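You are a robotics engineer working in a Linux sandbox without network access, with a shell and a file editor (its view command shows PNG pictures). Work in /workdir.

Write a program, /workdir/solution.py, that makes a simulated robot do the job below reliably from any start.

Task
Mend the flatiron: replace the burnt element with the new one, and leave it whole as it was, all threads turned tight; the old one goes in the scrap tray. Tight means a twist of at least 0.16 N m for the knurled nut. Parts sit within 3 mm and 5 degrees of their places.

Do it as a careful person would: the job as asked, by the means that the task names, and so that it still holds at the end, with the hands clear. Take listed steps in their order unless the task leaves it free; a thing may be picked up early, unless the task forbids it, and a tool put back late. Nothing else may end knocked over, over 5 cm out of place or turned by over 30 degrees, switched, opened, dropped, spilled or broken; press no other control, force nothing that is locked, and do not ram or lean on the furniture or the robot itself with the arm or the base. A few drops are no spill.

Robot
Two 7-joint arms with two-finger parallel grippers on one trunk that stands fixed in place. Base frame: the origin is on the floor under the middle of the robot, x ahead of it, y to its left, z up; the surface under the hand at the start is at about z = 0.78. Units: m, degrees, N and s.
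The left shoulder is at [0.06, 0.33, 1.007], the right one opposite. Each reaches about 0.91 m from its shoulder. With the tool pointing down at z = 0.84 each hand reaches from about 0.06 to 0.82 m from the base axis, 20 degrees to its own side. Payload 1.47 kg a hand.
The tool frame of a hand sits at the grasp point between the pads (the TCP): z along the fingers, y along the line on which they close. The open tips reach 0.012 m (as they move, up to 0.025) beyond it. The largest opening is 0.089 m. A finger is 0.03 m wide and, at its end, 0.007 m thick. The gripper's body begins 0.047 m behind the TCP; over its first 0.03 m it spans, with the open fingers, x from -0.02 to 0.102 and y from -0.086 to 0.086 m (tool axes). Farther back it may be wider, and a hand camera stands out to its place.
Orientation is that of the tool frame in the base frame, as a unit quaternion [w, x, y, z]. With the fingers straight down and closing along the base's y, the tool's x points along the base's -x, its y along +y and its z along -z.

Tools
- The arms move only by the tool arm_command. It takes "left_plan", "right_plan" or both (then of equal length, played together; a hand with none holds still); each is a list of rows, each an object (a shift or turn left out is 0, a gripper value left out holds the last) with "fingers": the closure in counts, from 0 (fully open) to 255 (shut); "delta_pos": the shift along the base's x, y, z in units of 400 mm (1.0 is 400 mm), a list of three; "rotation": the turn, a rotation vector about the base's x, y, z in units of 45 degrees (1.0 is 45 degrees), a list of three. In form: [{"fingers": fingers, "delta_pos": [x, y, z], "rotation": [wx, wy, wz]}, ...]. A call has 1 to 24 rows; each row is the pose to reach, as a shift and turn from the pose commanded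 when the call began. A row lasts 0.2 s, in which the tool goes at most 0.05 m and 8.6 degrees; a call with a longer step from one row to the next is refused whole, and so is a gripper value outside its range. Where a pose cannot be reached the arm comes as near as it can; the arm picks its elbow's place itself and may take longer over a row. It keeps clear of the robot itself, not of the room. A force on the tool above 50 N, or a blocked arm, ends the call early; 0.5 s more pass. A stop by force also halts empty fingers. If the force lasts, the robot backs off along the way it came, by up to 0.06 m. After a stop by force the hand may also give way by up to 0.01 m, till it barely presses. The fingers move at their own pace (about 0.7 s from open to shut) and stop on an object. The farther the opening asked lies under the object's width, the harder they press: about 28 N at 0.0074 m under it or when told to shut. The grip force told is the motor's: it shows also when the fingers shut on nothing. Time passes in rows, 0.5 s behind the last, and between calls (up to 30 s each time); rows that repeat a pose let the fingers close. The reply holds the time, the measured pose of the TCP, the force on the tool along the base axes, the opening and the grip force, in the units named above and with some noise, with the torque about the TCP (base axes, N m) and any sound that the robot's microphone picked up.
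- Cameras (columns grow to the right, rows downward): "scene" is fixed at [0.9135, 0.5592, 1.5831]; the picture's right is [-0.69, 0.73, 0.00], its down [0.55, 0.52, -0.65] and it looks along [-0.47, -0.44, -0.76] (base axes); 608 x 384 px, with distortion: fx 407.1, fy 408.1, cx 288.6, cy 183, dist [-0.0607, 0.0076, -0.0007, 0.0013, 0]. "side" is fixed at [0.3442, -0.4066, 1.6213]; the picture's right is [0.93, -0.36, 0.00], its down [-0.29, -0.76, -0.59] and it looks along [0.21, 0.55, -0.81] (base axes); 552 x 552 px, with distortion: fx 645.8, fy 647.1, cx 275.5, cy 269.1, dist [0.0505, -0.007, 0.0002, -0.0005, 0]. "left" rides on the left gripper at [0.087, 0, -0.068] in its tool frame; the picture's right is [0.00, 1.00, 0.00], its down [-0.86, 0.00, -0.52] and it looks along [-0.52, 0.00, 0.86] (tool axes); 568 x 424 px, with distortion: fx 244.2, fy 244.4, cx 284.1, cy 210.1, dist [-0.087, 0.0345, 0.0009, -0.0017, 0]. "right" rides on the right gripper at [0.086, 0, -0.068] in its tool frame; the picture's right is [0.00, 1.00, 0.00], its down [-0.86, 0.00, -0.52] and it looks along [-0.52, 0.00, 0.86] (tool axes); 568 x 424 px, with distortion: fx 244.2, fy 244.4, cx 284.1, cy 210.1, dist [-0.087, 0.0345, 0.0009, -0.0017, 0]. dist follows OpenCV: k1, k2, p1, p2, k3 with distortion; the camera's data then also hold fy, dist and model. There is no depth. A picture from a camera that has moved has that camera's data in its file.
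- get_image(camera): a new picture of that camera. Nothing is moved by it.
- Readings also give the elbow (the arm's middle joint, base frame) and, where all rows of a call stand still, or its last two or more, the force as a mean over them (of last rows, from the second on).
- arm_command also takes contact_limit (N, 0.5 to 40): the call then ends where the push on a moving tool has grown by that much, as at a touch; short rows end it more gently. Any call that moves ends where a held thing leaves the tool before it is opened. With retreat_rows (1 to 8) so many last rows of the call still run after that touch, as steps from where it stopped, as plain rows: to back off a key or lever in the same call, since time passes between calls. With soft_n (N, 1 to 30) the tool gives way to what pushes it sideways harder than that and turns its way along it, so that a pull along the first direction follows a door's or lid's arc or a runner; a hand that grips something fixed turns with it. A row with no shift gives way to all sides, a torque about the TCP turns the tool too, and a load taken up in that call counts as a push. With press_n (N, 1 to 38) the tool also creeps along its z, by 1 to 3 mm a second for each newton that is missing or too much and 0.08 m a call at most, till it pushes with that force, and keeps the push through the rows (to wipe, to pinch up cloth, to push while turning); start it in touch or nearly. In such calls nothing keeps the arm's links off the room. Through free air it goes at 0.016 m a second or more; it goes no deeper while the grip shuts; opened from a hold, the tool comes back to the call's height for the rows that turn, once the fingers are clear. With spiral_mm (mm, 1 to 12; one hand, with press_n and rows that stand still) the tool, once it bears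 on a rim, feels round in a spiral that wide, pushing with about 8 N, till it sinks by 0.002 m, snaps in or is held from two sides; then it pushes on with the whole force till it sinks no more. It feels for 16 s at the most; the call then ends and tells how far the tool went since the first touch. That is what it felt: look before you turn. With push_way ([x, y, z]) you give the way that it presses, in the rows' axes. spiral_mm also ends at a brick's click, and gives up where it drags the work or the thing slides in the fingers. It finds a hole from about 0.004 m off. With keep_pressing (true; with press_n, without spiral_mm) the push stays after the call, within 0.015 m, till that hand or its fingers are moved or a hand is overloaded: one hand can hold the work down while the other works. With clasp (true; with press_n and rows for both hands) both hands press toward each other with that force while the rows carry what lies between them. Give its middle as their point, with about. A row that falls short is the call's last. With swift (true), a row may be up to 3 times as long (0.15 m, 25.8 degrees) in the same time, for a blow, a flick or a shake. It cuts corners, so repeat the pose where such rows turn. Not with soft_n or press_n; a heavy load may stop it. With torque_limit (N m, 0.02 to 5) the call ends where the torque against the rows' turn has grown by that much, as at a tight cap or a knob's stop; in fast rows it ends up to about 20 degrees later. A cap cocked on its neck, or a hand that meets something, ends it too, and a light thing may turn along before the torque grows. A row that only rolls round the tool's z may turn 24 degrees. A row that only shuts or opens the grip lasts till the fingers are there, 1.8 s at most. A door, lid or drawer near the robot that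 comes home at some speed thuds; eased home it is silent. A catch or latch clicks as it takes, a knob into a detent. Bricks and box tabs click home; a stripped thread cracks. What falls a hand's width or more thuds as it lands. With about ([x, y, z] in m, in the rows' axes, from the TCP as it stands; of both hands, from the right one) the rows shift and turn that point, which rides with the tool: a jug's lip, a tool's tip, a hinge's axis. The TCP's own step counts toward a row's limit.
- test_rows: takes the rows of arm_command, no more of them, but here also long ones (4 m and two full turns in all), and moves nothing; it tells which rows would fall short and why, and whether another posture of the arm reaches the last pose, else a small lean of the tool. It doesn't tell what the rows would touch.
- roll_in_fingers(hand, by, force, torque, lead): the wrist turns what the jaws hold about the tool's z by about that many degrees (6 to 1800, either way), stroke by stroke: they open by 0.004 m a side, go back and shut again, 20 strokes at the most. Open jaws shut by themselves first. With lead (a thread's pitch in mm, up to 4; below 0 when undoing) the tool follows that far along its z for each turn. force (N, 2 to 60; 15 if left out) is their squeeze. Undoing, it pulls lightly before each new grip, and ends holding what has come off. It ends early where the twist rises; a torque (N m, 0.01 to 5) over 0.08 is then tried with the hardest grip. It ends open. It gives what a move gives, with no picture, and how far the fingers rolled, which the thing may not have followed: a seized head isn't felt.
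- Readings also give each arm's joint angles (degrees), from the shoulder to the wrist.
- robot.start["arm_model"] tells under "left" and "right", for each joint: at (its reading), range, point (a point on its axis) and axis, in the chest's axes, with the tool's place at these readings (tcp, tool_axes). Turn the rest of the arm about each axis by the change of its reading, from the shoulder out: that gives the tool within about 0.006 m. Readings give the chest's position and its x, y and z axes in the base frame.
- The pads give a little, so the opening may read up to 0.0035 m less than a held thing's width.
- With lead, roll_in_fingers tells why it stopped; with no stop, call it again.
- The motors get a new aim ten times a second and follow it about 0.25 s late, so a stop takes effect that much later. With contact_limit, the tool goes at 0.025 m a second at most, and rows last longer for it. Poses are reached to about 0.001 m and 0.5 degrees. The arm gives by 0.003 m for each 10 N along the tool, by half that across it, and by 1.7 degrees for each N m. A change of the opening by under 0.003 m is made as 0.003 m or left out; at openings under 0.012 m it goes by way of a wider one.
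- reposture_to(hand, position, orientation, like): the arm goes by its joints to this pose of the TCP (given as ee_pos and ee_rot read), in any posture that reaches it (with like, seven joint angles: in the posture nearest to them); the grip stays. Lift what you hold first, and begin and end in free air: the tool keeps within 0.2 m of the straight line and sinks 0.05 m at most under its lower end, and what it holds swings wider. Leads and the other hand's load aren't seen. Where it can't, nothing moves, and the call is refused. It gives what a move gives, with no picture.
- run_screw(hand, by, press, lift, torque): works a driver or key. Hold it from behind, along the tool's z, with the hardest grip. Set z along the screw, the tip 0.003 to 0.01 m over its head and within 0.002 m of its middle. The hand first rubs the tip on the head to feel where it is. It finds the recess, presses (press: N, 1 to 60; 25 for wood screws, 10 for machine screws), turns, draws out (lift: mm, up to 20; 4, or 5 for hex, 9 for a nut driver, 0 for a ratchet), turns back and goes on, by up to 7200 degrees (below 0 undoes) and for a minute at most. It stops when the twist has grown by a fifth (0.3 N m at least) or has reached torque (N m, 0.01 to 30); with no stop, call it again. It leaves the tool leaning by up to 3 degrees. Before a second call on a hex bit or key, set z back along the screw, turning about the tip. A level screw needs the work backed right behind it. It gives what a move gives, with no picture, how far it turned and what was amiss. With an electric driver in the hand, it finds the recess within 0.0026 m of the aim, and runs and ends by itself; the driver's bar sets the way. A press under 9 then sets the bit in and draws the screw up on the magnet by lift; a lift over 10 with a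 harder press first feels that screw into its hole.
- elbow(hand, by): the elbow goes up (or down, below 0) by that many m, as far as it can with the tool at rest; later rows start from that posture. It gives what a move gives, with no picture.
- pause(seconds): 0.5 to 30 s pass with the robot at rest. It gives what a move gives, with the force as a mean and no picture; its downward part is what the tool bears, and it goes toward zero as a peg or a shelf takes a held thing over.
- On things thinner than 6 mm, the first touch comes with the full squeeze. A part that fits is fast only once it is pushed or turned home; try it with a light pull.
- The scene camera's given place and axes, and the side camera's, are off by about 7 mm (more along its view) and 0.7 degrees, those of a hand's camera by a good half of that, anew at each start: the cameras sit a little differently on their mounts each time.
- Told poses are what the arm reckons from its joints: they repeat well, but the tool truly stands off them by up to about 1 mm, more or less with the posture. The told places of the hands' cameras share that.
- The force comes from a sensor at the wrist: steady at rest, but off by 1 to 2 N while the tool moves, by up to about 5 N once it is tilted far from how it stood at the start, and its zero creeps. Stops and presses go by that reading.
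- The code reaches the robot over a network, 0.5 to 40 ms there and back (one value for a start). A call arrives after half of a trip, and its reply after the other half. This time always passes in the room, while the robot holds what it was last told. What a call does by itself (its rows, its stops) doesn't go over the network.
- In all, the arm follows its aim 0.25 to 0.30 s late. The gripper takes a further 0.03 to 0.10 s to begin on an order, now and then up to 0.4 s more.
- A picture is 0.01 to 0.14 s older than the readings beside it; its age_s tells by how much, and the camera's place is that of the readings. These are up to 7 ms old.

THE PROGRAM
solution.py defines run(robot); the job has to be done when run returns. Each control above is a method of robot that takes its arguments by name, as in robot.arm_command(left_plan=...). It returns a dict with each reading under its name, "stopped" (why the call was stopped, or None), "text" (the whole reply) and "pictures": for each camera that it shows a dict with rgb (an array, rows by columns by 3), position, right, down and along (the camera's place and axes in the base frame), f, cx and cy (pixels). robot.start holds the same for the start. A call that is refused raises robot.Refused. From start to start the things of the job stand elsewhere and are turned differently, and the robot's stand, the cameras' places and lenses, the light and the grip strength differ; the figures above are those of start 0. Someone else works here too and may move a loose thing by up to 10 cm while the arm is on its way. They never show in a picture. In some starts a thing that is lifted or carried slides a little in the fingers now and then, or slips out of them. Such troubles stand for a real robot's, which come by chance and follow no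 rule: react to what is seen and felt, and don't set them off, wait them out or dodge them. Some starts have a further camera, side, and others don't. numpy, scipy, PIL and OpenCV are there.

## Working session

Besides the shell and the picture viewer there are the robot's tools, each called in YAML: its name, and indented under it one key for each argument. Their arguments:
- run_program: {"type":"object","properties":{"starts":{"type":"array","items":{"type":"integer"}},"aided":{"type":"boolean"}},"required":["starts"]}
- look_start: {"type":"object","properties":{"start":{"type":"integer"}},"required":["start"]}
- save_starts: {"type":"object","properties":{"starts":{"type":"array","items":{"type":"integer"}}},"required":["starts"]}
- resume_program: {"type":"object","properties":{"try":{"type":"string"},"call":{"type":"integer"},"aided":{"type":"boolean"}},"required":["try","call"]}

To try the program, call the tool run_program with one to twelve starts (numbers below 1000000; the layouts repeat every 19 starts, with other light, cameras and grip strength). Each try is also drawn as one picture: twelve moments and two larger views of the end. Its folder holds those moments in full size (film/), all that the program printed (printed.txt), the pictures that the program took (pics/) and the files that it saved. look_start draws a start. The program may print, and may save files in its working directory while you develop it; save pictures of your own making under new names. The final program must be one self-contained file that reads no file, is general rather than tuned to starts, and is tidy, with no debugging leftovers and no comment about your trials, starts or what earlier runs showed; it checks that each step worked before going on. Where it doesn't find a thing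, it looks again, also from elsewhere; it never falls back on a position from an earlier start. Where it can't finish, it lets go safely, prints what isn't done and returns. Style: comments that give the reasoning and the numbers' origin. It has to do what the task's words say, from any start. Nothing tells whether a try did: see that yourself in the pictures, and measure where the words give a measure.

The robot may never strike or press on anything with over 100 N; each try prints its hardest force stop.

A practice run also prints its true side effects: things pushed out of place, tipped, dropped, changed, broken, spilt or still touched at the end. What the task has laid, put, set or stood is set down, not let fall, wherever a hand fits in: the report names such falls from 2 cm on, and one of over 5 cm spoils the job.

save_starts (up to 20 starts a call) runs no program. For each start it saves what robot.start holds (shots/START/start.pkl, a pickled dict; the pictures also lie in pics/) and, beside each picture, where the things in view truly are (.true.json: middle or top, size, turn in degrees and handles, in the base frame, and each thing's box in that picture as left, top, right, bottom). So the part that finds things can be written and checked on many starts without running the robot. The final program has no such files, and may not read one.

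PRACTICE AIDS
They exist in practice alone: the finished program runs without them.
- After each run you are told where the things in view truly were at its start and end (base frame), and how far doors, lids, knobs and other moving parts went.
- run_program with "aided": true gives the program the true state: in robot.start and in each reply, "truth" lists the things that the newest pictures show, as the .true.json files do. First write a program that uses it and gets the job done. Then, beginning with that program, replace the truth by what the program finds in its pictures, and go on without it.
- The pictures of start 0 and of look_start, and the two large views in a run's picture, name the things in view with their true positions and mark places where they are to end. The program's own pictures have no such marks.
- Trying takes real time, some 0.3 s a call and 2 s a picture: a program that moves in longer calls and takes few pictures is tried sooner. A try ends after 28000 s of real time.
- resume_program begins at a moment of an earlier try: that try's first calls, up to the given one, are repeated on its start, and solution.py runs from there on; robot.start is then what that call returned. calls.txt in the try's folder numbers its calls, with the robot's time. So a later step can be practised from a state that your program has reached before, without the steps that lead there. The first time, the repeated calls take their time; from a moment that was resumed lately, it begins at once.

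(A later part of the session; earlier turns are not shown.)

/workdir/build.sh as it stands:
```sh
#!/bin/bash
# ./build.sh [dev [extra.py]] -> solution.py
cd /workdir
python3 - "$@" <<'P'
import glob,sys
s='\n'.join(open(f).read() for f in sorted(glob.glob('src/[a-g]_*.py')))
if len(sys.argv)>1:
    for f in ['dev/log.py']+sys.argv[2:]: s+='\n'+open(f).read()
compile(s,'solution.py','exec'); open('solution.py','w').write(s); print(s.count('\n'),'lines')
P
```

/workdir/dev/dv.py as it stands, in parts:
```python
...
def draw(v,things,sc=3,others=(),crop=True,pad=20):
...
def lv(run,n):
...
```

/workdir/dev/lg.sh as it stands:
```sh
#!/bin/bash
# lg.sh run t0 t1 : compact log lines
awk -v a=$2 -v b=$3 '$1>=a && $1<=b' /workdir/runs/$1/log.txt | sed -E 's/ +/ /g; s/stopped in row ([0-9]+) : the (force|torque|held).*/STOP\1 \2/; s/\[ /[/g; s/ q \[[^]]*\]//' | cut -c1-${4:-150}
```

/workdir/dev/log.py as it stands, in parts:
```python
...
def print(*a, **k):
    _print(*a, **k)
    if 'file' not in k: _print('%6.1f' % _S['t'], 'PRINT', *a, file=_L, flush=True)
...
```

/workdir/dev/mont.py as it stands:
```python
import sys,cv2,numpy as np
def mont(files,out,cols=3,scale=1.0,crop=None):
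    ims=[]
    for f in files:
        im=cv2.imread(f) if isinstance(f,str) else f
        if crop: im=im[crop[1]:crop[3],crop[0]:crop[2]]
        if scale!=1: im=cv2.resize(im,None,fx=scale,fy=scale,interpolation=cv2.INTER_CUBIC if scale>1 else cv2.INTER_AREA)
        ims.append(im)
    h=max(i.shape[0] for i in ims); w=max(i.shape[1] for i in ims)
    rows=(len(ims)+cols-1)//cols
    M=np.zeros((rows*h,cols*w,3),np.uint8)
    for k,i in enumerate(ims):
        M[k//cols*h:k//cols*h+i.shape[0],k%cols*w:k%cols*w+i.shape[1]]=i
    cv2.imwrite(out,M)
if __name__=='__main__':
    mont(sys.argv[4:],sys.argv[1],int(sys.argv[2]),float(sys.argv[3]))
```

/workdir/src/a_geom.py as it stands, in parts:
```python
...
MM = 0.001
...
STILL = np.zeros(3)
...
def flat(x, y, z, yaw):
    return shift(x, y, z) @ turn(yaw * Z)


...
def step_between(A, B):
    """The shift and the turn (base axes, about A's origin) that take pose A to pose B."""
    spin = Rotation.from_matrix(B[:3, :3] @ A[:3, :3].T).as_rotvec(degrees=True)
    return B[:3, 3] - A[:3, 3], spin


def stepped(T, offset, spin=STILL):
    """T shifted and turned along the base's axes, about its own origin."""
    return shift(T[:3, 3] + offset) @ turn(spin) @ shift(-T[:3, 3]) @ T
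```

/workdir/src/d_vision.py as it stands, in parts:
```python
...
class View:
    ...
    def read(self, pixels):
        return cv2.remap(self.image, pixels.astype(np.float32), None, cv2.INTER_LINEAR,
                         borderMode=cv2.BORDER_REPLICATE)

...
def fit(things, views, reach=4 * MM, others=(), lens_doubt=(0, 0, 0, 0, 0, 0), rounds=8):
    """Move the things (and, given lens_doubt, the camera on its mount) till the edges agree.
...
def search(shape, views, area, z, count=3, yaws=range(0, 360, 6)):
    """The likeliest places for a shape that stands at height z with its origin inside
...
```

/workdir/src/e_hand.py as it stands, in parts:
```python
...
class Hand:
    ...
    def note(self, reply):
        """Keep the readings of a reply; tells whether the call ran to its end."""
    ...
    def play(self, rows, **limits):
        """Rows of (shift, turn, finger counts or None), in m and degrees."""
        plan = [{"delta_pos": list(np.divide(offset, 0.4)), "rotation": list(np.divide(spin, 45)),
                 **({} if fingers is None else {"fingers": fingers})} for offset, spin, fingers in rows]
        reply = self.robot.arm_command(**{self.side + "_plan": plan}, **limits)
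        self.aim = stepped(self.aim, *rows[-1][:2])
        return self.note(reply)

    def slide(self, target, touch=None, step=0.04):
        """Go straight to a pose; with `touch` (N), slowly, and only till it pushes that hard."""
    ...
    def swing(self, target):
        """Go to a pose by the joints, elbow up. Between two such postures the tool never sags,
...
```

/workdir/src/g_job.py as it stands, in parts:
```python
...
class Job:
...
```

```bash
cd /workdir; T=$(grep -m1 "MOUNT handle" runs/013_start10/log.txt | awk '{print $1}'); dev/lg.sh 013_start10 $(python3 -c "print($T-22,$T+22)")
```

```text
 518.4 . (680.1 129.1 850.9 | -78.1 -0.4 0.2) lag [0.3 0. -0.2] F [0.3 -0.4 -2.5] tz 0.0 op 37.7 27.4 
 520.2 . (680.1 128.6 845.8 | -78.1 -0.4 0.2) lag [0.3 -0.5 3.7] F [0. 0.1 -0.7] tz 0.01 op 37.7 27.8 STOP6 force
 520.2 RELEASE
 521.3 . (680.1 128.6 845.8 | -78.1 -0.4 0.2) lag [0. 0. 0.] F [0.5 -0.1 -0.8] tz 0.0 op 54.4 0.1 
 522.8 . (680.2 128.6 950.2 | -78.1 -0.4 0.2) lag [0.1 0. -0.3] F [0.2 -0.2 -1. ] tz 0.0 op 54.4 0.1 
 522.8 FIND hood
 523.8 . (680.2 129.8 950.2 | -78.0 -0.1 -0.1) lag [0.6 -0.1 -0.3] F [0.7 0. -1.4] tz 0.0 op 54.4 0.0 
 523.8 look 45
 523.8 FIT iron [45] g1 score 0.58 tone 0.62 seen 173 (680.3 128.3 783.8 | -78.6 0.0 0.0) ERR [0.3 0.5 -0.2] yaw -0.6 tilt 0
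 523.8 TRANSFER handle
 523.8 RELEASE
 523.8 FIND iron
 525.4 . (680.4 128.2 950.5 | -78.6 -0.1 -0.1) lag [0.1 -0.1 -0. ] F [0.2 0. -1.3] tz 0.0 op 54.4 0.2 
 525.4 look 46
 525.4 FIT iron [46] g1 score 0.59 tone 0.59 seen 180 (680.3 128.5 783.9 | -78.6 0.0 0.0) ERR [0.2 0.7 -0.1] yaw -0.6 tilt 0
 525.4 FIND handle
 528.1 . (740.7 270.4 950.4 | 0.2 0.1 -0.1) lag [0.4 0.2 -0.1] F [0.5 -0.4 -1.3] tz 0.0 op 54.4 0.2 
 528.1 look 47
 528.1 FIT handle [47] g1 score 0.70 tone 0.62 seen 201 (742.4 270.4 781.1 | 0.1 -0.1 0.2) ERR [0.3 0.2 1. ] yaw 0.1 tilt 0
 528.1 DRAW_IN handle
 528.1 => False cpu 0.0
 528.1 PICK handle
 528.1 GRASP handle
 530.0 . (742.0 269.8 885.0 | 0.1 -0.1 0.5) lag [-0.2 -0.1 -0.1] F [0.5 -0.1 -1.3] tz 0.0 op 54.4 0.0 
 532.1 . (741.8 269.8 855.7 | 0.1 -0.1 0.3) lag [-0.5 -0.3 0.6] F [0.5 -0.1 -0.7] tz 0.0 op 54.4 0.2 
 533.5 . (741.8 269.8 855.8 | 0.1 -0.1 0.3) lag [-0.5 -0.3 0.7] F [0.4 0.2 -0.8] tz 0.0 op 24.1 28.0 
 535.6 . (742.5 270.4 885.6 | 0.1 -0.2 0.3) lag [0.2 0.3 0.5] F [0.5 0.1 -1.9] tz 0.0 op 24.1 27.8 
 537.1 . (724.9 272.1 996.8 | 0.1 -0.1 0.3) lag [0.6 0.5 0.3] F [0.2 0. -2.2] tz 0.0 op 24.1 27.6 
 537.1 MOUNT handle
 539.1 . (680.3 128.7 996.3 | -78.4 0.0 0.0) lag [0. 0.2 -0.2] F [0.1 -0.8 -2.1] tz 0.01 op 24.1 27.7 
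 539.1 MEASURE_HOLD
 539.1 look 48
 539.1 FIT handle [48] g1 score 0.59 tone 0.35 seen 192 (680.3 127.5 921.9 | -78.5 0.0 -0.3) ERR [0.7 -1.7 1.9] yaw -0.5 tilt 0
 539.1 => hold - nominal (1.4 -0.2 -0.4 | -0.1 -0.1 -0.2) cpu 0.8
 539.1 FIT iron [48] g1 score 0.67 tone 0.50 seen 165 (680.4 131.6 783.8 | -78.2 0.0 0.0) ERR [0.5 3.8 -0.2] yaw -0.2 tilt 0
 542.2 . (679.8 132.6 981.2 | -78.4 0.1 0.1) lag [-0.2 -0.2 0.5] F [0.6 -0.3 -1.8] tz 0.0 op 24.1 28.4 
 543.2 . (680.5 132.9 980.5 | -77.9 0.3 0.4) lag [0.5 0.1 -0.2] F [0.3 -0.3 -1.9] tz 0.01 op 24.1 28.5 
 544.1 . (680.3 132.9 980.9 | -78.4 0.0 0.0) lag [0.3 0.1 0.2] F [0. 0. -2.1] tz 0.01 op 24.1 28.1 
 545.5 . (680.1 132.6 977.7 | -78.6 -0.2 -0.0) lag [0.1 -0.2 6. ] F [0.3 0. -0.4] tz -0.02 op 24.1 28.1 STOP4 force
 546.5 . (679.7 132.7 987.5 | -78.4 0.0 0.0) lag [-0.4 0.1 -0.2] F [0.4 -0.4 -2.3] tz 0.0 op 24.1 27.6 
 546.5 MEASURE_HOLD
 546.5 look 49
 546.5 FIT handle [49] g1 score 0.60 tone 0.42 seen 192 (679.7 131.3 913.1 | -78.5 -0.0 -0.3) ERR [0.1 -1.8 1.1] yaw -0.5 tilt 0
 546.5 => hold - nominal (1.5 -0.2 -0.4 | -0.1 -0.2 -0.3) cpu 0.8
 548.4 . (679.8 131.5 980.4 | -77.9 0.2 0.4) lag [-0.5 -0. -0.3] F [0.3 0.1 -1.8] tz 0.0 op 24.1 27.9 
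 549.3 . (680.5 132.5 981.3 | -77.9 0.2 0.4) lag [0.2 1. 0.6] F [0.8 -0.3 -1.9] tz 0.0 op 24.1 27.7 
 550.3 . (680.6 130.7 980.4 | -78.4 0.2 0.4) lag [0.3 -0.8 -0.3] F [0.3 -0.4 -2.3] tz 0.0 op 24.1 28.0 
 551.2 . (679.7 131.5 981.2 | -78.4 -0.1 0.1) lag [-0.6 -0. 0.5] F [0.5 -0.5 -1.9] tz 0.0 op 24.1 28.0 
 552.6 . (680.1 131.7 977.9 | -78.4 -0.1 0.1) lag [-0.2 0.2 6.2] F [0.4 0.3 -0.5] tz 0.01 op 24.1 28.2 STOP4 force
 553.5 . (679.8 131.4 987.5 | -78.4 -0.1 0.1) lag [-0.3 -0.3 -0.4] F [0.9 -0.3 -1.7] tz 0.0 op 24.1 28.3 
 553.5 MEASURE_HOLD
 553.5 look 50
 553.5 FIT handle [50] g1 score 0.60 tone 0.51 seen 192 (679.8 130.0 913.1 | -78.5 -0.1 -0.3) ERR [0.2 -1.1 2.1] yaw -0.5 tilt 0
 553.5 => hold - nominal (1.4 -0.2 -0.4 | -0.0 -0.1 -0.3) cpu 0.8
 555.5 . (679.7 133.6 980.7 | -77.9 0.6 0.1) lag [-0.1 -0.5 -0. ] F [-0.1 -0.6 -2. ] tz 0.0 op 24.1 28.1 
 556.4 . (679.9 135.1 980.7 | -78.4 0.0 0.4) lag [0.1 1. -0. ] F [0.4 -0.5 -2. ] tz 0.0 op 24.1 27.3 
 557.4 . (680.0 133.3 980.1 | -78.4 0.0 0.4) lag [0.2 -0.8 -0.6] F [0.4 -0.2 -2.1] tz 0.0 op 24.1 27.6 
 558.3 . (679.4 134.1 980.7 | -77.9 -0.2 -0.0) lag [-0.4 0. -0. ] F [0.1 -0.1 -2.1] tz 0.0 op 24.1 27.8 
```

```bash
cd /workdir; dev/lg.sh 013_start13 351 400 | grep -v "look\|RELEASE\|DRAW\|False"; echo; T=$(grep -m1 "MOUNT new" runs/013_start0/log.txt | awk '{print $1}'); dev/lg.sh 013_start0 $(python3 -c "print($T,$T+22)") | grep -v "look\|MEAS"
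```

```text
 351.6 . (551.7 -128.1 950.4 | -75.1 -18.1 0.0) lag [-0.5 0.8 -0.1] F [0.1 0.1 -0.6] tz -0.01 op 54.9 0.0 
 351.6 FIT burnt element [27] g1 score 0.67 tone 0.47 seen 254 (575.0 -212.8 783.9 | -75.3 0.2 0.1) ERR [1.2 -0.1 -0.1] yaw -0.3 tilt 0
 351.6 TRANSFER new element
 351.6 FIND iron
 354.5 . (591.9 97.3 950.7 | -95.4 -0.1 0.2) lag [-0. -1.2 0.2] F [0.3 -0.4 0.2] tz 0.0 op 54.9 0.0 
 354.5 FIT iron [28] g1 score 0.50 tone 0.57 seen 175 (592.1 97.8 784.0 | -95.6 0.0 0.0) ERR [1.1 -0.1 0. ] yaw 0.4 tilt 0
 354.5 FIT iron [28] g4 score 0.50 tone 0.57 seen 175 (592.1 97.8 784.0 | -95.6 0.0 0.0) ERR [1.1 -0.1 0. ] yaw 0.4 tilt 0
 354.5 FIND new element
 362.2 . (578.6 273.7 950.4 | 102.8 0.0 0.0) lag [-0.3 0.2 -0.1] F [0. -0.3 0. ] tz 0.01 op 54.9 0.1 
 362.2 FIT new element [29] g1 score 0.66 tone 0.82 seen 228 (571.1 352.3 794.8 | 102.8 1.8 -19.7) ERR [1.5 1.2 0.1] yaw 0.1 tilt 19
 362.2 PICK new element
 365.1 . (578.5 273.6 950.4 | 103.2 0.0 0.0) lag [0. -0.3 -0.1] F [-0.1 -0.4 0. ] tz 0.0 op 54.9 0.1 
 365.1 GRASP new element
 366.5 . (567.7 272.7 853.7 | 102.6 1.9 -19.7) lag [-0.7 0.1 -0.1] F [0.2 -1.2 -1.3] tz 0.07 op 54.9 0.0 
 368.4 . (578.9 273.7 825.4 | 102.6 1.9 -19.7) lag [0.4 -0.2 -0.2] F [0. -1.1 -1. ] tz 0.06 op 54.9 0.0 
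 370.3 . (578.9 273.7 825.6 | 102.6 1.9 -19.7) lag [0.4 -0.2 0. ] F [-0.2 -0.9 -0.9] tz 0.06 op 34.1 27.7 
 372.5 . (578.2 273.9 855.6 | 102.6 1.9 -19.7) lag [-0.3 -0. 0. ] F [0.1 -1.1 -1.7] tz 0.06 op 34.1 28.3 
 373.9 . (578.3 274.2 964.7 | 102.6 1.9 -19.7) lag [-0.2 0.3 0.2] F [0. -1.2 -1.9] tz 0.07 op 34.1 28.0 
 373.9 MOUNT new element
 376.6 . (522.5 225.0 964.5 | 0.2 0.1 0.2) lag [0. -0.3 -0.1] F [0. -0.4 -0.2] tz 0.01 op 34.1 28.5 
 379.2 . (599.7 176.4 964.1 | -95.5 -0.2 0.1) lag [-0.1 -0.1 -0.4] F [0.1 -0.3 -0.2] tz 0.01 op 34.1 28.5 
 379.2 MEASURE_HOLD
 379.2 FIT new element [30] g1 score 0.60 tone 0.73 seen 174 (592.6 97.6 934.3 | -95.0 -0.3 0.7) ERR [0.7 -0.9 -0.6] yaw -0.0 tilt 2
 379.2 => hold - nominal (0.2 0.2 0.4 | 0.4 -0.4 0.5) cpu 1.2
 382.4 . (600.7 176.8 937.1 | -95.9 0.5 -0.6) lag [0.3 0.4 0.4] F [0. -0.3 -0.4] tz 0.01 op 34.1 27.9 
 383.4 . (599.8 176.0 936.9 | -95.9 0.5 -0.6) lag [-0.6 -0.4 0.2] F [0.1 -0.3 -0.2] tz 0.02 op 34.1 27.7 
 384.3 . (600.4 176.7 935.6 | -95.9 -0.1 -0.6) lag [0. 0.3 -1.1] F [0.1 -0.2 0.1] tz 0.01 op 34.1 27.8 
 385.9 . (600.6 176.0 931.8 | -96.0 -0.1 -0.6) lag [0.2 -0.4 4.1] F [0. -0.9 0. ] tz 0.01 op 34.1 28.0 STOP5 force
 386.9 . (600.4 176.3 942.2 | -95.9 -0.0 -0.5) lag [-0.2 0.3 0.4] F [-0.1 -0.4 -0.3] tz 0.01 op 34.1 27.9 
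 386.9 MEASURE_HOLD
 386.9 FIT new element [31] g1 score 0.59 tone 0.74 seen 175 (592.3 97.6 912.3 | -95.5 -0.2 0.1) ERR [0.5 -0.8 -0.7] yaw 0.5 tilt 1
 386.9 => hold - nominal (0.2 0.2 0.4 | 0.4 -0.4 0.7) cpu 0.9
 389.0 . (600.7 175.4 936.6 | -95.8 0.9 -0.6) lag [0.4 0.3 -0.1] F [0. 0.1 -0.4] tz 0.01 op 34.1 27.6 
 389.9 . (600.0 174.8 936.3 | -96.5 0.1 -0.5) lag [-0.3 -0.3 -0.4] F [0.5 -0.3 -0.3] tz 0.01 op 34.1 28.1 
 390.9 . (600.8 175.7 937.7 | -95.9 0.1 -0.5) lag [0.5 0.6 1. ] F [0.2 -0.5 -0.4] tz 0.01 op 34.1 27.8 
 391.9 . (600.1 175.2 936.0 | -95.9 0.6 -0.8) lag [-0.2 0.1 -0.7] F [0.2 -0.3 -0.4] tz 0.01 op 34.1 27.9 
 393.6 . (599.9 175.1 927.1 | -95.9 0.6 -0.8) lag [-0.4 -0. -0.6] F [0. -0.4 -0.4] tz 0.01 op 34.1 27.5 
 393.6 MEASURE_HOLD
 393.6 FIT new element [32] g1 score 0.60 tone 0.73 seen 171 (591.6 96.7 896.4 | -95.5 0.4 -0.3) ERR [-0.1 -0.8 -0.7] yaw 0.5 tilt 1
 393.6 => hold - nominal (0.2 0.2 0.3 | 0.3 -0.3 0.7) cpu 1.2
 398.8 . (599.9 174.9 857.3 | -96.0 0.4 -0.7) lag [-0.4 -0.2 30.1] F [-0.6 0.3 0.7] tz -0.01 op 34.1 27.7 STOP17 force
 398.8 PRINT new element: it did not come to rest on its seat

 376.0 . (573.0 397.7 964.8 | 175.6 7.6 3.5) lag [0.7 -0.3 0.3] F [-0.2 0. -0.8] tz 0.01 op 34.1 27.6 
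 376.0 MOUNT new element
 379.9 . (470.2 327.8 964.8 | 0.3 0.2 0.0) lag [0.2 -0.5 0.1] F [0. -0.1 0.2] tz 0.0 op 34.1 27.6 
 382.3 . (541.1 258.7 965.2 | -91.8 -0.1 0.1) lag [0.5 -0.2 0.7] F [-0.2 0. -0.3] tz 0.0 op 34.1 27.8 
 382.3 FIT new element [30] g1 score 0.50 tone 0.73 seen 176 (538.4 178.3 935.4 | -92.1 -0.3 0.3) ERR [0.1 -1.2 0.5] yaw -0.1 tilt 1
 382.3 => hold - nominal (1.4 -0.2 -0.0 | -0.3 -0.1 0.2) cpu 2.2
 386.5 . (540.4 260.0 936.8 | -91.2 0.0 0.0) lag [-0.1 -0.2 -0. ] F [-0.4 -0.2 -0.3] tz 0.0 op 34.1 27.9 
 387.5 . (540.7 260.2 936.9 | -91.2 0.4 -0.4) lag [0.2 0. 0.1] F [-0.6 -0.5 -0.4] tz 0.01 op 34.1 28.3 
 388.4 . (540.5 260.5 936.8 | -91.6 0.2 -0.0) lag [-0. 0.3 -0. ] F [-0.4 -0.6 -0.1] tz 0.01 op 34.1 27.5 
 389.4 . (540.7 260.2 936.7 | -91.2 -0.2 -0.4) lag [0.2 0. -0.1] F [-0.2 -0.4 -0.1] tz 0.0 op 34.1 27.8 
 391.2 . (540.2 260.3 927.7 | -91.2 -0.2 -0.4) lag [-0.3 0.1 -0.1] F [-0.2 -0.2 -0.2] tz 0.01 op 34.1 27.6 
 391.2 FIT new element [31] g1 score 0.52 tone 0.75 seen 170 (538.1 179.8 897.9 | -91.5 -0.2 0.0) ERR [-0.2 -0.7 -0. ] yaw -0.5 tilt 1
 391.2 => hold - nominal (1.3 -0.3 -0.3 | -0.3 0.1 0.4) cpu 1.3
 396.5 . (540.8 260.3 853.4 | -91.2 -0.2 -0.4) lag [0.2 0. 26.2] F [0. -0.4 -0.5] tz 0.0 op 34.1 27.5 STOP17 force
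 396.5 PRINT new element: it did not come to rest on its seat
```

```bash
cd /workdir; cat > dev/s1.py <<'E'
exec(open('/workdir/dev/dv.py').read())
ims=[]
v=lv('013_start10',48); t=fit([v.held],[v]); i=fit([v.iron],[v],others=[t]); ims.append(draw(v,[t,i],2,crop=False))
v=lv('013_start10',46); t=fit([v.iron],[v]); ims.append(draw(v,[t],2,crop=False))
import re
L=open('runs/013_start13/log.txt').read(); n=int(re.search(r'MOUNT new.*?look (\d+)',L,re.S)[1])
for k in (n,n+1):
    v=lv('013_start13',k); t=fit([v.held],[v]); ims.append(draw(v,[t],2,crop=False))
mont(ims,'v/m1.png',2,.8)
E
python3 dev/s1.py
```

```text
(no output)
```

View /workdir/v/m1.png

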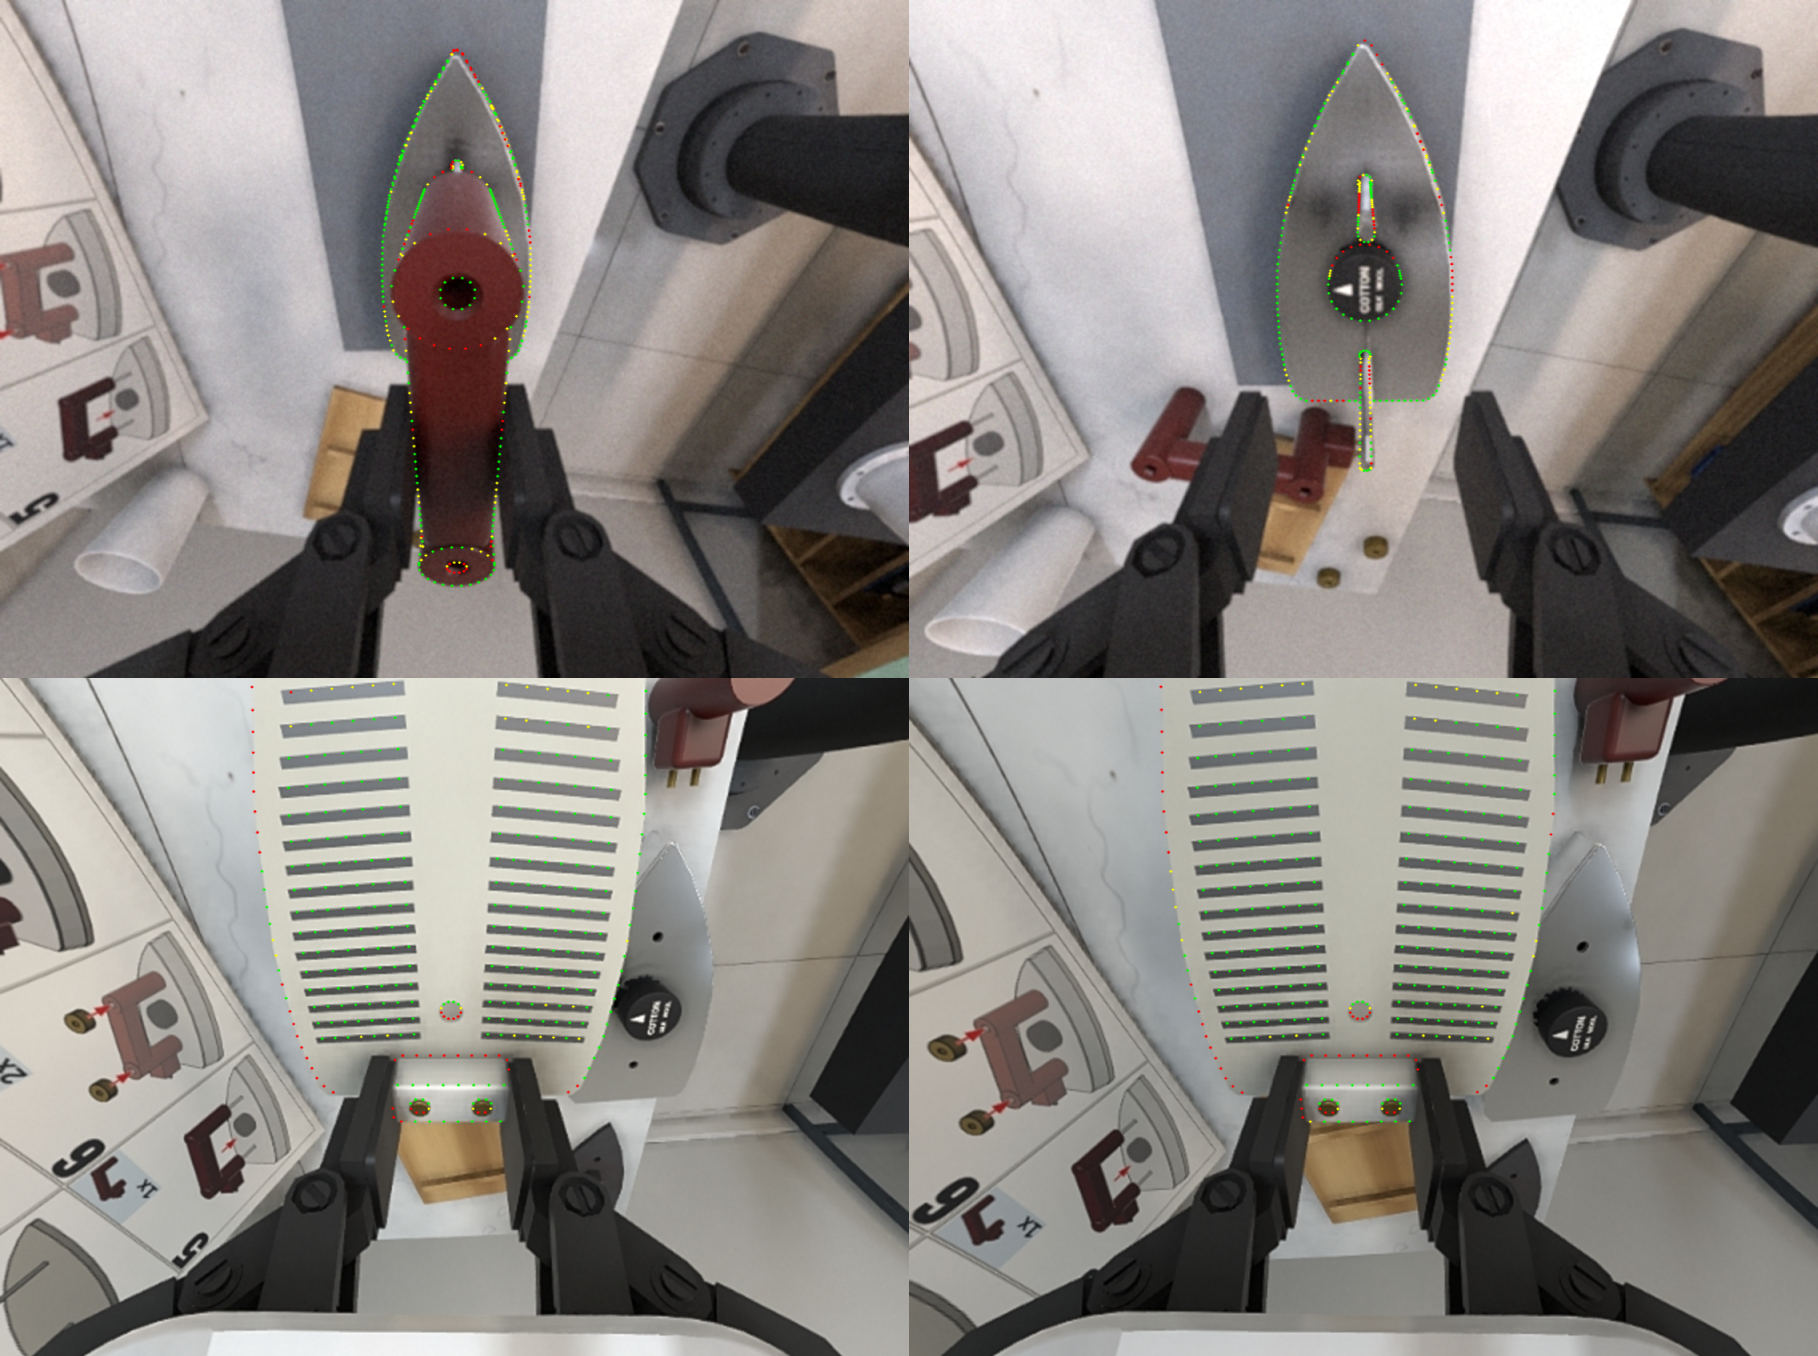

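```bash
cd /workdir; cat > dev/x1.py <<'E'
def run(robot):
    j=Job(robot); _S['job']=j; h=j.hand; out=open('x.txt','w')
    def show(tag):
        o,s=step_between(h.aim,h.pose); r=h.reply
        print(tag,'err',(o*1000).round(1),s.round(2),'q',r['left_joint angles'],file=out,flush=True)
    P=flat(.6,.15,.96,-90); h.swing(P); show('swing')
    h.slide(stepped(P,-.01*Z)); show('down')
    for tag,o,s in (('x',.25*MM*X,STILL),('yaw',STILL,.12*Z),('rx',STILL,.12*X)):
        for sg in (1,1,1,1,1,-1,-1,-1,-1,-1):
            h.play([(sg*o,sg*s,None)]*2); show('%s%+d'%(tag,sg))
    rng=np.random.default_rng(0)
    for k in range(6):
        T=stepped(P,rng.normal(size=3)*MM*[1,1,0]-.01*Z,rng.normal(size=3)*.3)
        h.slide(stepped(T,.008*Z)); show('up'); h.slide(T); show('  down'); h.slide(stepped(T,-.008*Z),touch=3,step=2*MM); show('    probe')
    for k in range(6):
        T=stepped(P,rng.normal(size=3)*MM*[1,1,0]-.01*Z,rng.normal(size=3)*.3)
        h.slide(stepped(T,np.array([3,3,5])*MM,[1.5,1.5,1.5])); h.slide(T); show('wiggle'); h.note(robot.pause(seconds=1)); show('   pause')
E
./build.sh dev dev/x1.py
```

```text
1438 lines
```

run_program:
  starts: [10]
  aided: true

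```text
start 10: the program ran to its end; ended at 74 s after 68 calls; force stops 0; side effects: none; picture: runs/014_start10/film.png
truly, at the start (base frame, m): flatiron base middle [0.707, 0.108, 0.843], turned -78.0 degrees; new element middle [0.697, 0.428, 0.804], turned 152.0 degrees; chrome hood middle [0.707, 0.108, 0.812], turned -78.0 degrees; red flatiron handle middle [0.703, 0.127, 0.853], turned -78.0 degrees; knurled nut middle [0.694, 0.167, 0.894], turned -78.0 degrees; knurled nut middle [0.715, 0.069, 0.894], turned -78.0 degrees; scrap top [0.746, -0.197, 0.784], turned -85.0 degrees
truly, at the end (base frame, m): flatiron base middle [0.707, 0.108, 0.843], turned -78.0 degrees; new element middle [0.697, 0.428, 0.804], turned 152.0 degrees; chrome hood middle [0.707, 0.108, 0.812], turned -78.0 degrees; red flatiron handle middle [0.703, 0.127, 0.853], turned -78.0 degrees; knurled nut middle [0.694, 0.167, 0.894], turned -78.0 degrees; knurled nut middle [0.715, 0.069, 0.894], turned -78.0 degrees; scrap top [0.746, -0.197, 0.784], turned -85.0 degrees; grey silicone mat middle [0.707, 0.108, 0.782], turned -78.0 degrees; element rest middle [0.719, 0.398, 0.788], turned -97.0 degrees; scrap tray middle [0.746, -0.197, 0.791], turned -85.0 degrees; flatiron leaflet middle [1.02, 0.167, 0.913], turned -78.0 degrees
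```

```bash
cd /workdir; sed -E 's/ +/ /g; s/\[ /[/g' runs/014_start10/x.txt
```

```text
swing err [0. -0.1 -0.6] [0.24 -0.24 0.16] q [17.8, 19.4, 0.9, 93.2, -0.6, 67.3, -71.0]
down err [0.3 -0.2 0.7] [-0.16 0. 0.16] q [17.6, 19.8, 1.0, 94.0, -0.2, 66.1, -71.3]
x+1 err [-0. -0.2 0.4] [-0.24 0.08 0.16] q [17.5, 19.9, 1.0, 94.0, -0.2, 66.2, -71.4]
x+1 err [-0.3 -0.2 0.4] [-0.24 0.08 0.16] q [17.5, 19.8, 1.0, 94.0, -0.2, 66.2, -71.4]
x+1 err [-0.5 -0.2 0.4] [-0.24 0.08 0.16] q [17.5, 19.8, 1.0, 94.0, -0.2, 66.2, -71.4]
x+1 err [-0.8 -0.2 0.4] [-0.24 0.08 0.16] q [17.5, 19.8, 1.0, 94.0, -0.2, 66.2, -71.4]
x+1 err [-0.3 0.5 0.6] [-0.24 0.08 0.16] q [17.5, 19.9, 0.9, 93.9, -0.2, 66.2, -71.5]
x-1 err [-0.2 0.5 0.6] [-0.24 0.08 0.16] q [17.5, 19.9, 1.0, 93.9, -0.2, 66.2, -71.5]
x-1 err [0.2 0.5 0.6] [-0.24 0.08 0.16] q [17.5, 19.9, 1.0, 93.9, -0.2, 66.2, -71.5]
x-1 err [-0.5 -0.1 0.3] [-0.24 0.08 0.16] q [17.5, 19.8, 1.0, 94.0, -0.2, 66.2, -71.4]
x-1 err [-0.1 0. 0.3] [-0.24 0.08 0.16] q [17.5, 19.9, 1.0, 94.0, -0.2, 66.2, -71.4]
x-1 err [0.1 -0.1 0.3] [-0.24 0.08 0.16] q [17.5, 19.9, 1.0, 94.0, -0.2, 66.2, -71.4]
yaw+1 err [0.1 -0.1 0.3] [-0.24 0.08 0.04] q [17.5, 19.9, 1.0, 94.0, -0.2, 66.2, -71.4]
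yaw+1 err [0.1 0. 0.3] [-0.24 0.08 -0.08] q [17.5, 19.9, 1.0, 94.0, -0.2, 66.2, -71.4]
yaw+1 err [0.1 0. 0.3] [-0.24 0.08 -0.2 ] q [17.5, 19.9, 1.0, 94.0, -0.2, 66.2, -71.4]
yaw+1 err [0.1 0. 0.3] [-0.24 0.08 0.17] q [17.6, 19.9, 0.9, 94.0, -0.1, 66.2, -70.9]
yaw+1 err [0.1 0. 0.3] [-0.24 0.08 0.05] q [17.6, 19.9, 0.9, 94.0, -0.1, 66.2, -70.9]
yaw-1 err [0.1 0. 0.3] [-0.24 0.08 0.17] q [17.6, 19.9, 0.9, 94.0, -0.1, 66.2, -70.9]
yaw-1 err [0.1 0. 0.3] [-0.24 0.08 0.29] q [17.6, 19.9, 0.9, 94.0, -0.1, 66.2, -70.9]
yaw-1 err [0.1 0. 0.3] [-0.24 0.08 -0.08] q [17.5, 19.9, 1.0, 94.0, -0.2, 66.2, -71.4]
yaw-1 err [0.1 0. 0.3] [-0.24 0.08 0.04] q [17.5, 19.9, 1.0, 94.0, -0.2, 66.2, -71.4]
yaw-1 err [0.1 0. 0.3] [-0.24 0.08 0.16] q [17.5, 19.9, 1.0, 94.0, -0.2, 66.2, -71.4]
rx+1 err [0.1 0. 0.3] [-0.36 0.08 0.16] q [17.5, 19.9, 1.0, 94.0, -0.2, 66.2, -71.4]
rx+1 err [0. -0.1 0.3] [-0.08 -0.32 0.16] q [17.8, 19.7, 0.9, 94.3, -0.6, 65.9, -71.0]
rx+1 err [0. -0.1 0.3] [-0.2 -0.32 0.16] q [17.8, 19.7, 0.9, 94.3, -0.6, 65.8, -71.0]
rx+1 err [0.2 -0.1 0.3] [0.01 0.16 0.08] q [17.9, 20.1, 0.9, 93.6, -0.9, 66.6, -70.9]
rx+1 err [0.1 -0.1 0.3] [-0.11 0.16 0.08] q [17.9, 20.1, 0.9, 93.6, -0.9, 66.6, -70.9]
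rx-1 err [0.1 -0.1 0.3] [0.01 0.16 0.08] q [17.9, 20.1, 0.9, 93.6, -0.9, 66.6, -70.9]
rx-1 err [0.1 -0.1 0.3] [0.13 0.16 0.08] q [17.9, 20.1, 0.9, 93.6, -0.9, 66.6, -70.9]
rx-1 err [0.1 -0.1 0.3] [0.25 0.16 0.08] q [17.9, 20.1, 0.9, 93.6, -0.9, 66.6, -70.9]
rx-1 err [0. 0. 0.3] [0.04 -0.32 0.16] q [17.7, 19.7, 0.9, 94.3, -0.6, 65.8, -71.0]
rx-1 err [0.1 0.1 0.2] [-0.24 0.08 0.16] q [17.5, 19.9, 1.0, 94.0, -0.2, 66.2, -71.4]
up err [-0.1 0.2 0. ] [-0.27 0.24 0.05] q [17.5, 19.5, 1.1, 93.2, -0.2, 67.3, -71.4]
 down err [0.3 0. -0.3] [-0.27 0.24 0.05] q [17.4, 19.9, 1.1, 94.0, -0.2, 66.1, -71.4]
 probe err [0.3 0. -0.3] [-0.27 0.24 0.05] q [17.4, 20.2, 1.1, 94.9, -0.2, 64.9, -71.4]
up err [-0.2 0.1 -0.1] [-0.11 0.03 0.07] q [17.1, 19.5, 1.2, 93.3, 0.0, 66.9, -71.6]
 down err [0.4 -0.1 0.1] [-0.03 0.11 0.07] q [17.1, 19.9, 1.2, 94.1, 0.0, 65.8, -71.6]
 probe err [0.3 -0.1 -0.5] [-0.11 0.03 0.07] q [17.1, 20.2, 1.3, 95.0, -0.1, 64.5, -71.6]
up err [0. -0.2 -0.2] [-0.27 0. 0.18] q [17.2, 18.9, 1.4, 94.2, -0.1, 66.6, -71.4]
 down err [-0.2 0.4 0.1] [-0.19 0.08 0.18] q [17.1, 19.1, 1.5, 95.1, -0.1, 65.5, -71.4]
 probe err [0.2 0.2 0.1] [-0.27 0. 0.18] q [17.1, 19.6, 1.5, 95.9, -0.1, 64.3, -71.4]
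up err [-0.2 0.2 0.2] [-0.17 0.12 -0.02] q [17.2, 19.4, 1.4, 93.3, -0.8, 67.3, -71.1]
 down err [-0. -0.2 -0.3] [-0.09 0.04 -0.02] q [17.2, 19.9, 1.4, 94.1, -0.8, 66.1, -71.0]
 probe err [-0.2 0.1 -0.1] [-0.09 0.04 -0.02] q [17.2, 20.2, 1.5, 95.0, -0.9, 64.9, -71.0]
up err [-0.2 0.5 0.1] [0.03 0.06 0.01] q [16.9, 19.5, 1.7, 93.3, -0.4, 67.1, -71.3]
 down err [0.1 0.5 0.2] [0.03 0.06 0.01] q [16.9, 19.8, 1.7, 94.1, -0.4, 66.0, -71.3]
 probe err [-0. 0.2 -0.2] [0.03 0.06 0.01] q [16.9, 20.2, 1.7, 95.0, -0.5, 64.7, -71.2]
up err [-0.3 -0.5 -0.1] [-0.08 0.02 -0.03] q [17.0, 19.4, 1.8, 93.4, -0.7, 67.3, -70.9]
 down err [-0.1 -0.4 0.4] [-0. -0.06 -0.03] q [17.0, 19.7, 1.9, 94.3, -0.7, 66.1, -70.9]
 probe err [0.2 0. -0.4] [-0.08 0.02 -0.03] q [16.9, 20.1, 1.9, 95.1, -0.8, 64.9, -70.9]
wiggle err [-0.3 0.3 0.4] [-0.04 -0.19 -0.13] q [17.1, 19.3, 1.9, 94.9, -1.3, 65.4, -70.3]
 pause err [-0.2 0.4 0.4] [-0.04 -0.19 -0.13] q [17.1, 19.3, 1.8, 94.9, -1.3, 65.4, -70.3]
wiggle err [0.1 0.4 -0.2] [0.17 -0.03 -0.18] q [16.6, 20.4, 2.0, 93.2, -0.7, 66.8, -70.9]
 pause err [0.2 0.4 0. ] [0.17 -0.03 -0.18] q [16.6, 20.4, 1.9, 93.2, -0.7, 66.8, -70.9]
wiggle err [-0.5 0.3 0.4] [-0.04 -0.08 0.29] q [16.4, 19.8, 2.1, 94.1, -0.4, 65.9, -71.1]
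 pause err [-0.6 0.2 0.3] [-0.04 -0.08 0.29] q [16.4, 19.8, 2.0, 94.1, -0.4, 65.9, -71.1]
wiggle err [-0.3 0.6 -0.1] [0.03 -0.05 0.2 ] q [16.7, 19.2, 2.1, 95.1, -1.2, 65.4, -70.8]
 pause err [-0.2 0.6 -0.1] [0.03 -0.05 0.2 ] q [16.8, 19.2, 2.1, 95.0, -1.2, 65.4, -70.8]
wiggle err [-0.1 0.9 0. ] [0.07 -0.18 0.16] q [16.5, 19.7, 2.3, 94.2, -0.7, 66.0, -70.9]
 pause err [-0.1 0.7 0. ] [0.07 -0.18 0.16] q [16.6, 19.7, 2.3, 94.2, -0.8, 66.0, -70.9]
wiggle err [-0.2 0.6 0.4] [0.09 0.23 0.12] q [16.1, 20.0, 2.3, 93.8, -0.2, 66.2, -71.3]
 pause err [-0.1 0.6 0.3] [0.09 0.23 0.12] q [16.1, 20.0, 2.3, 93.8, -0.2, 66.2, -71.3]
```

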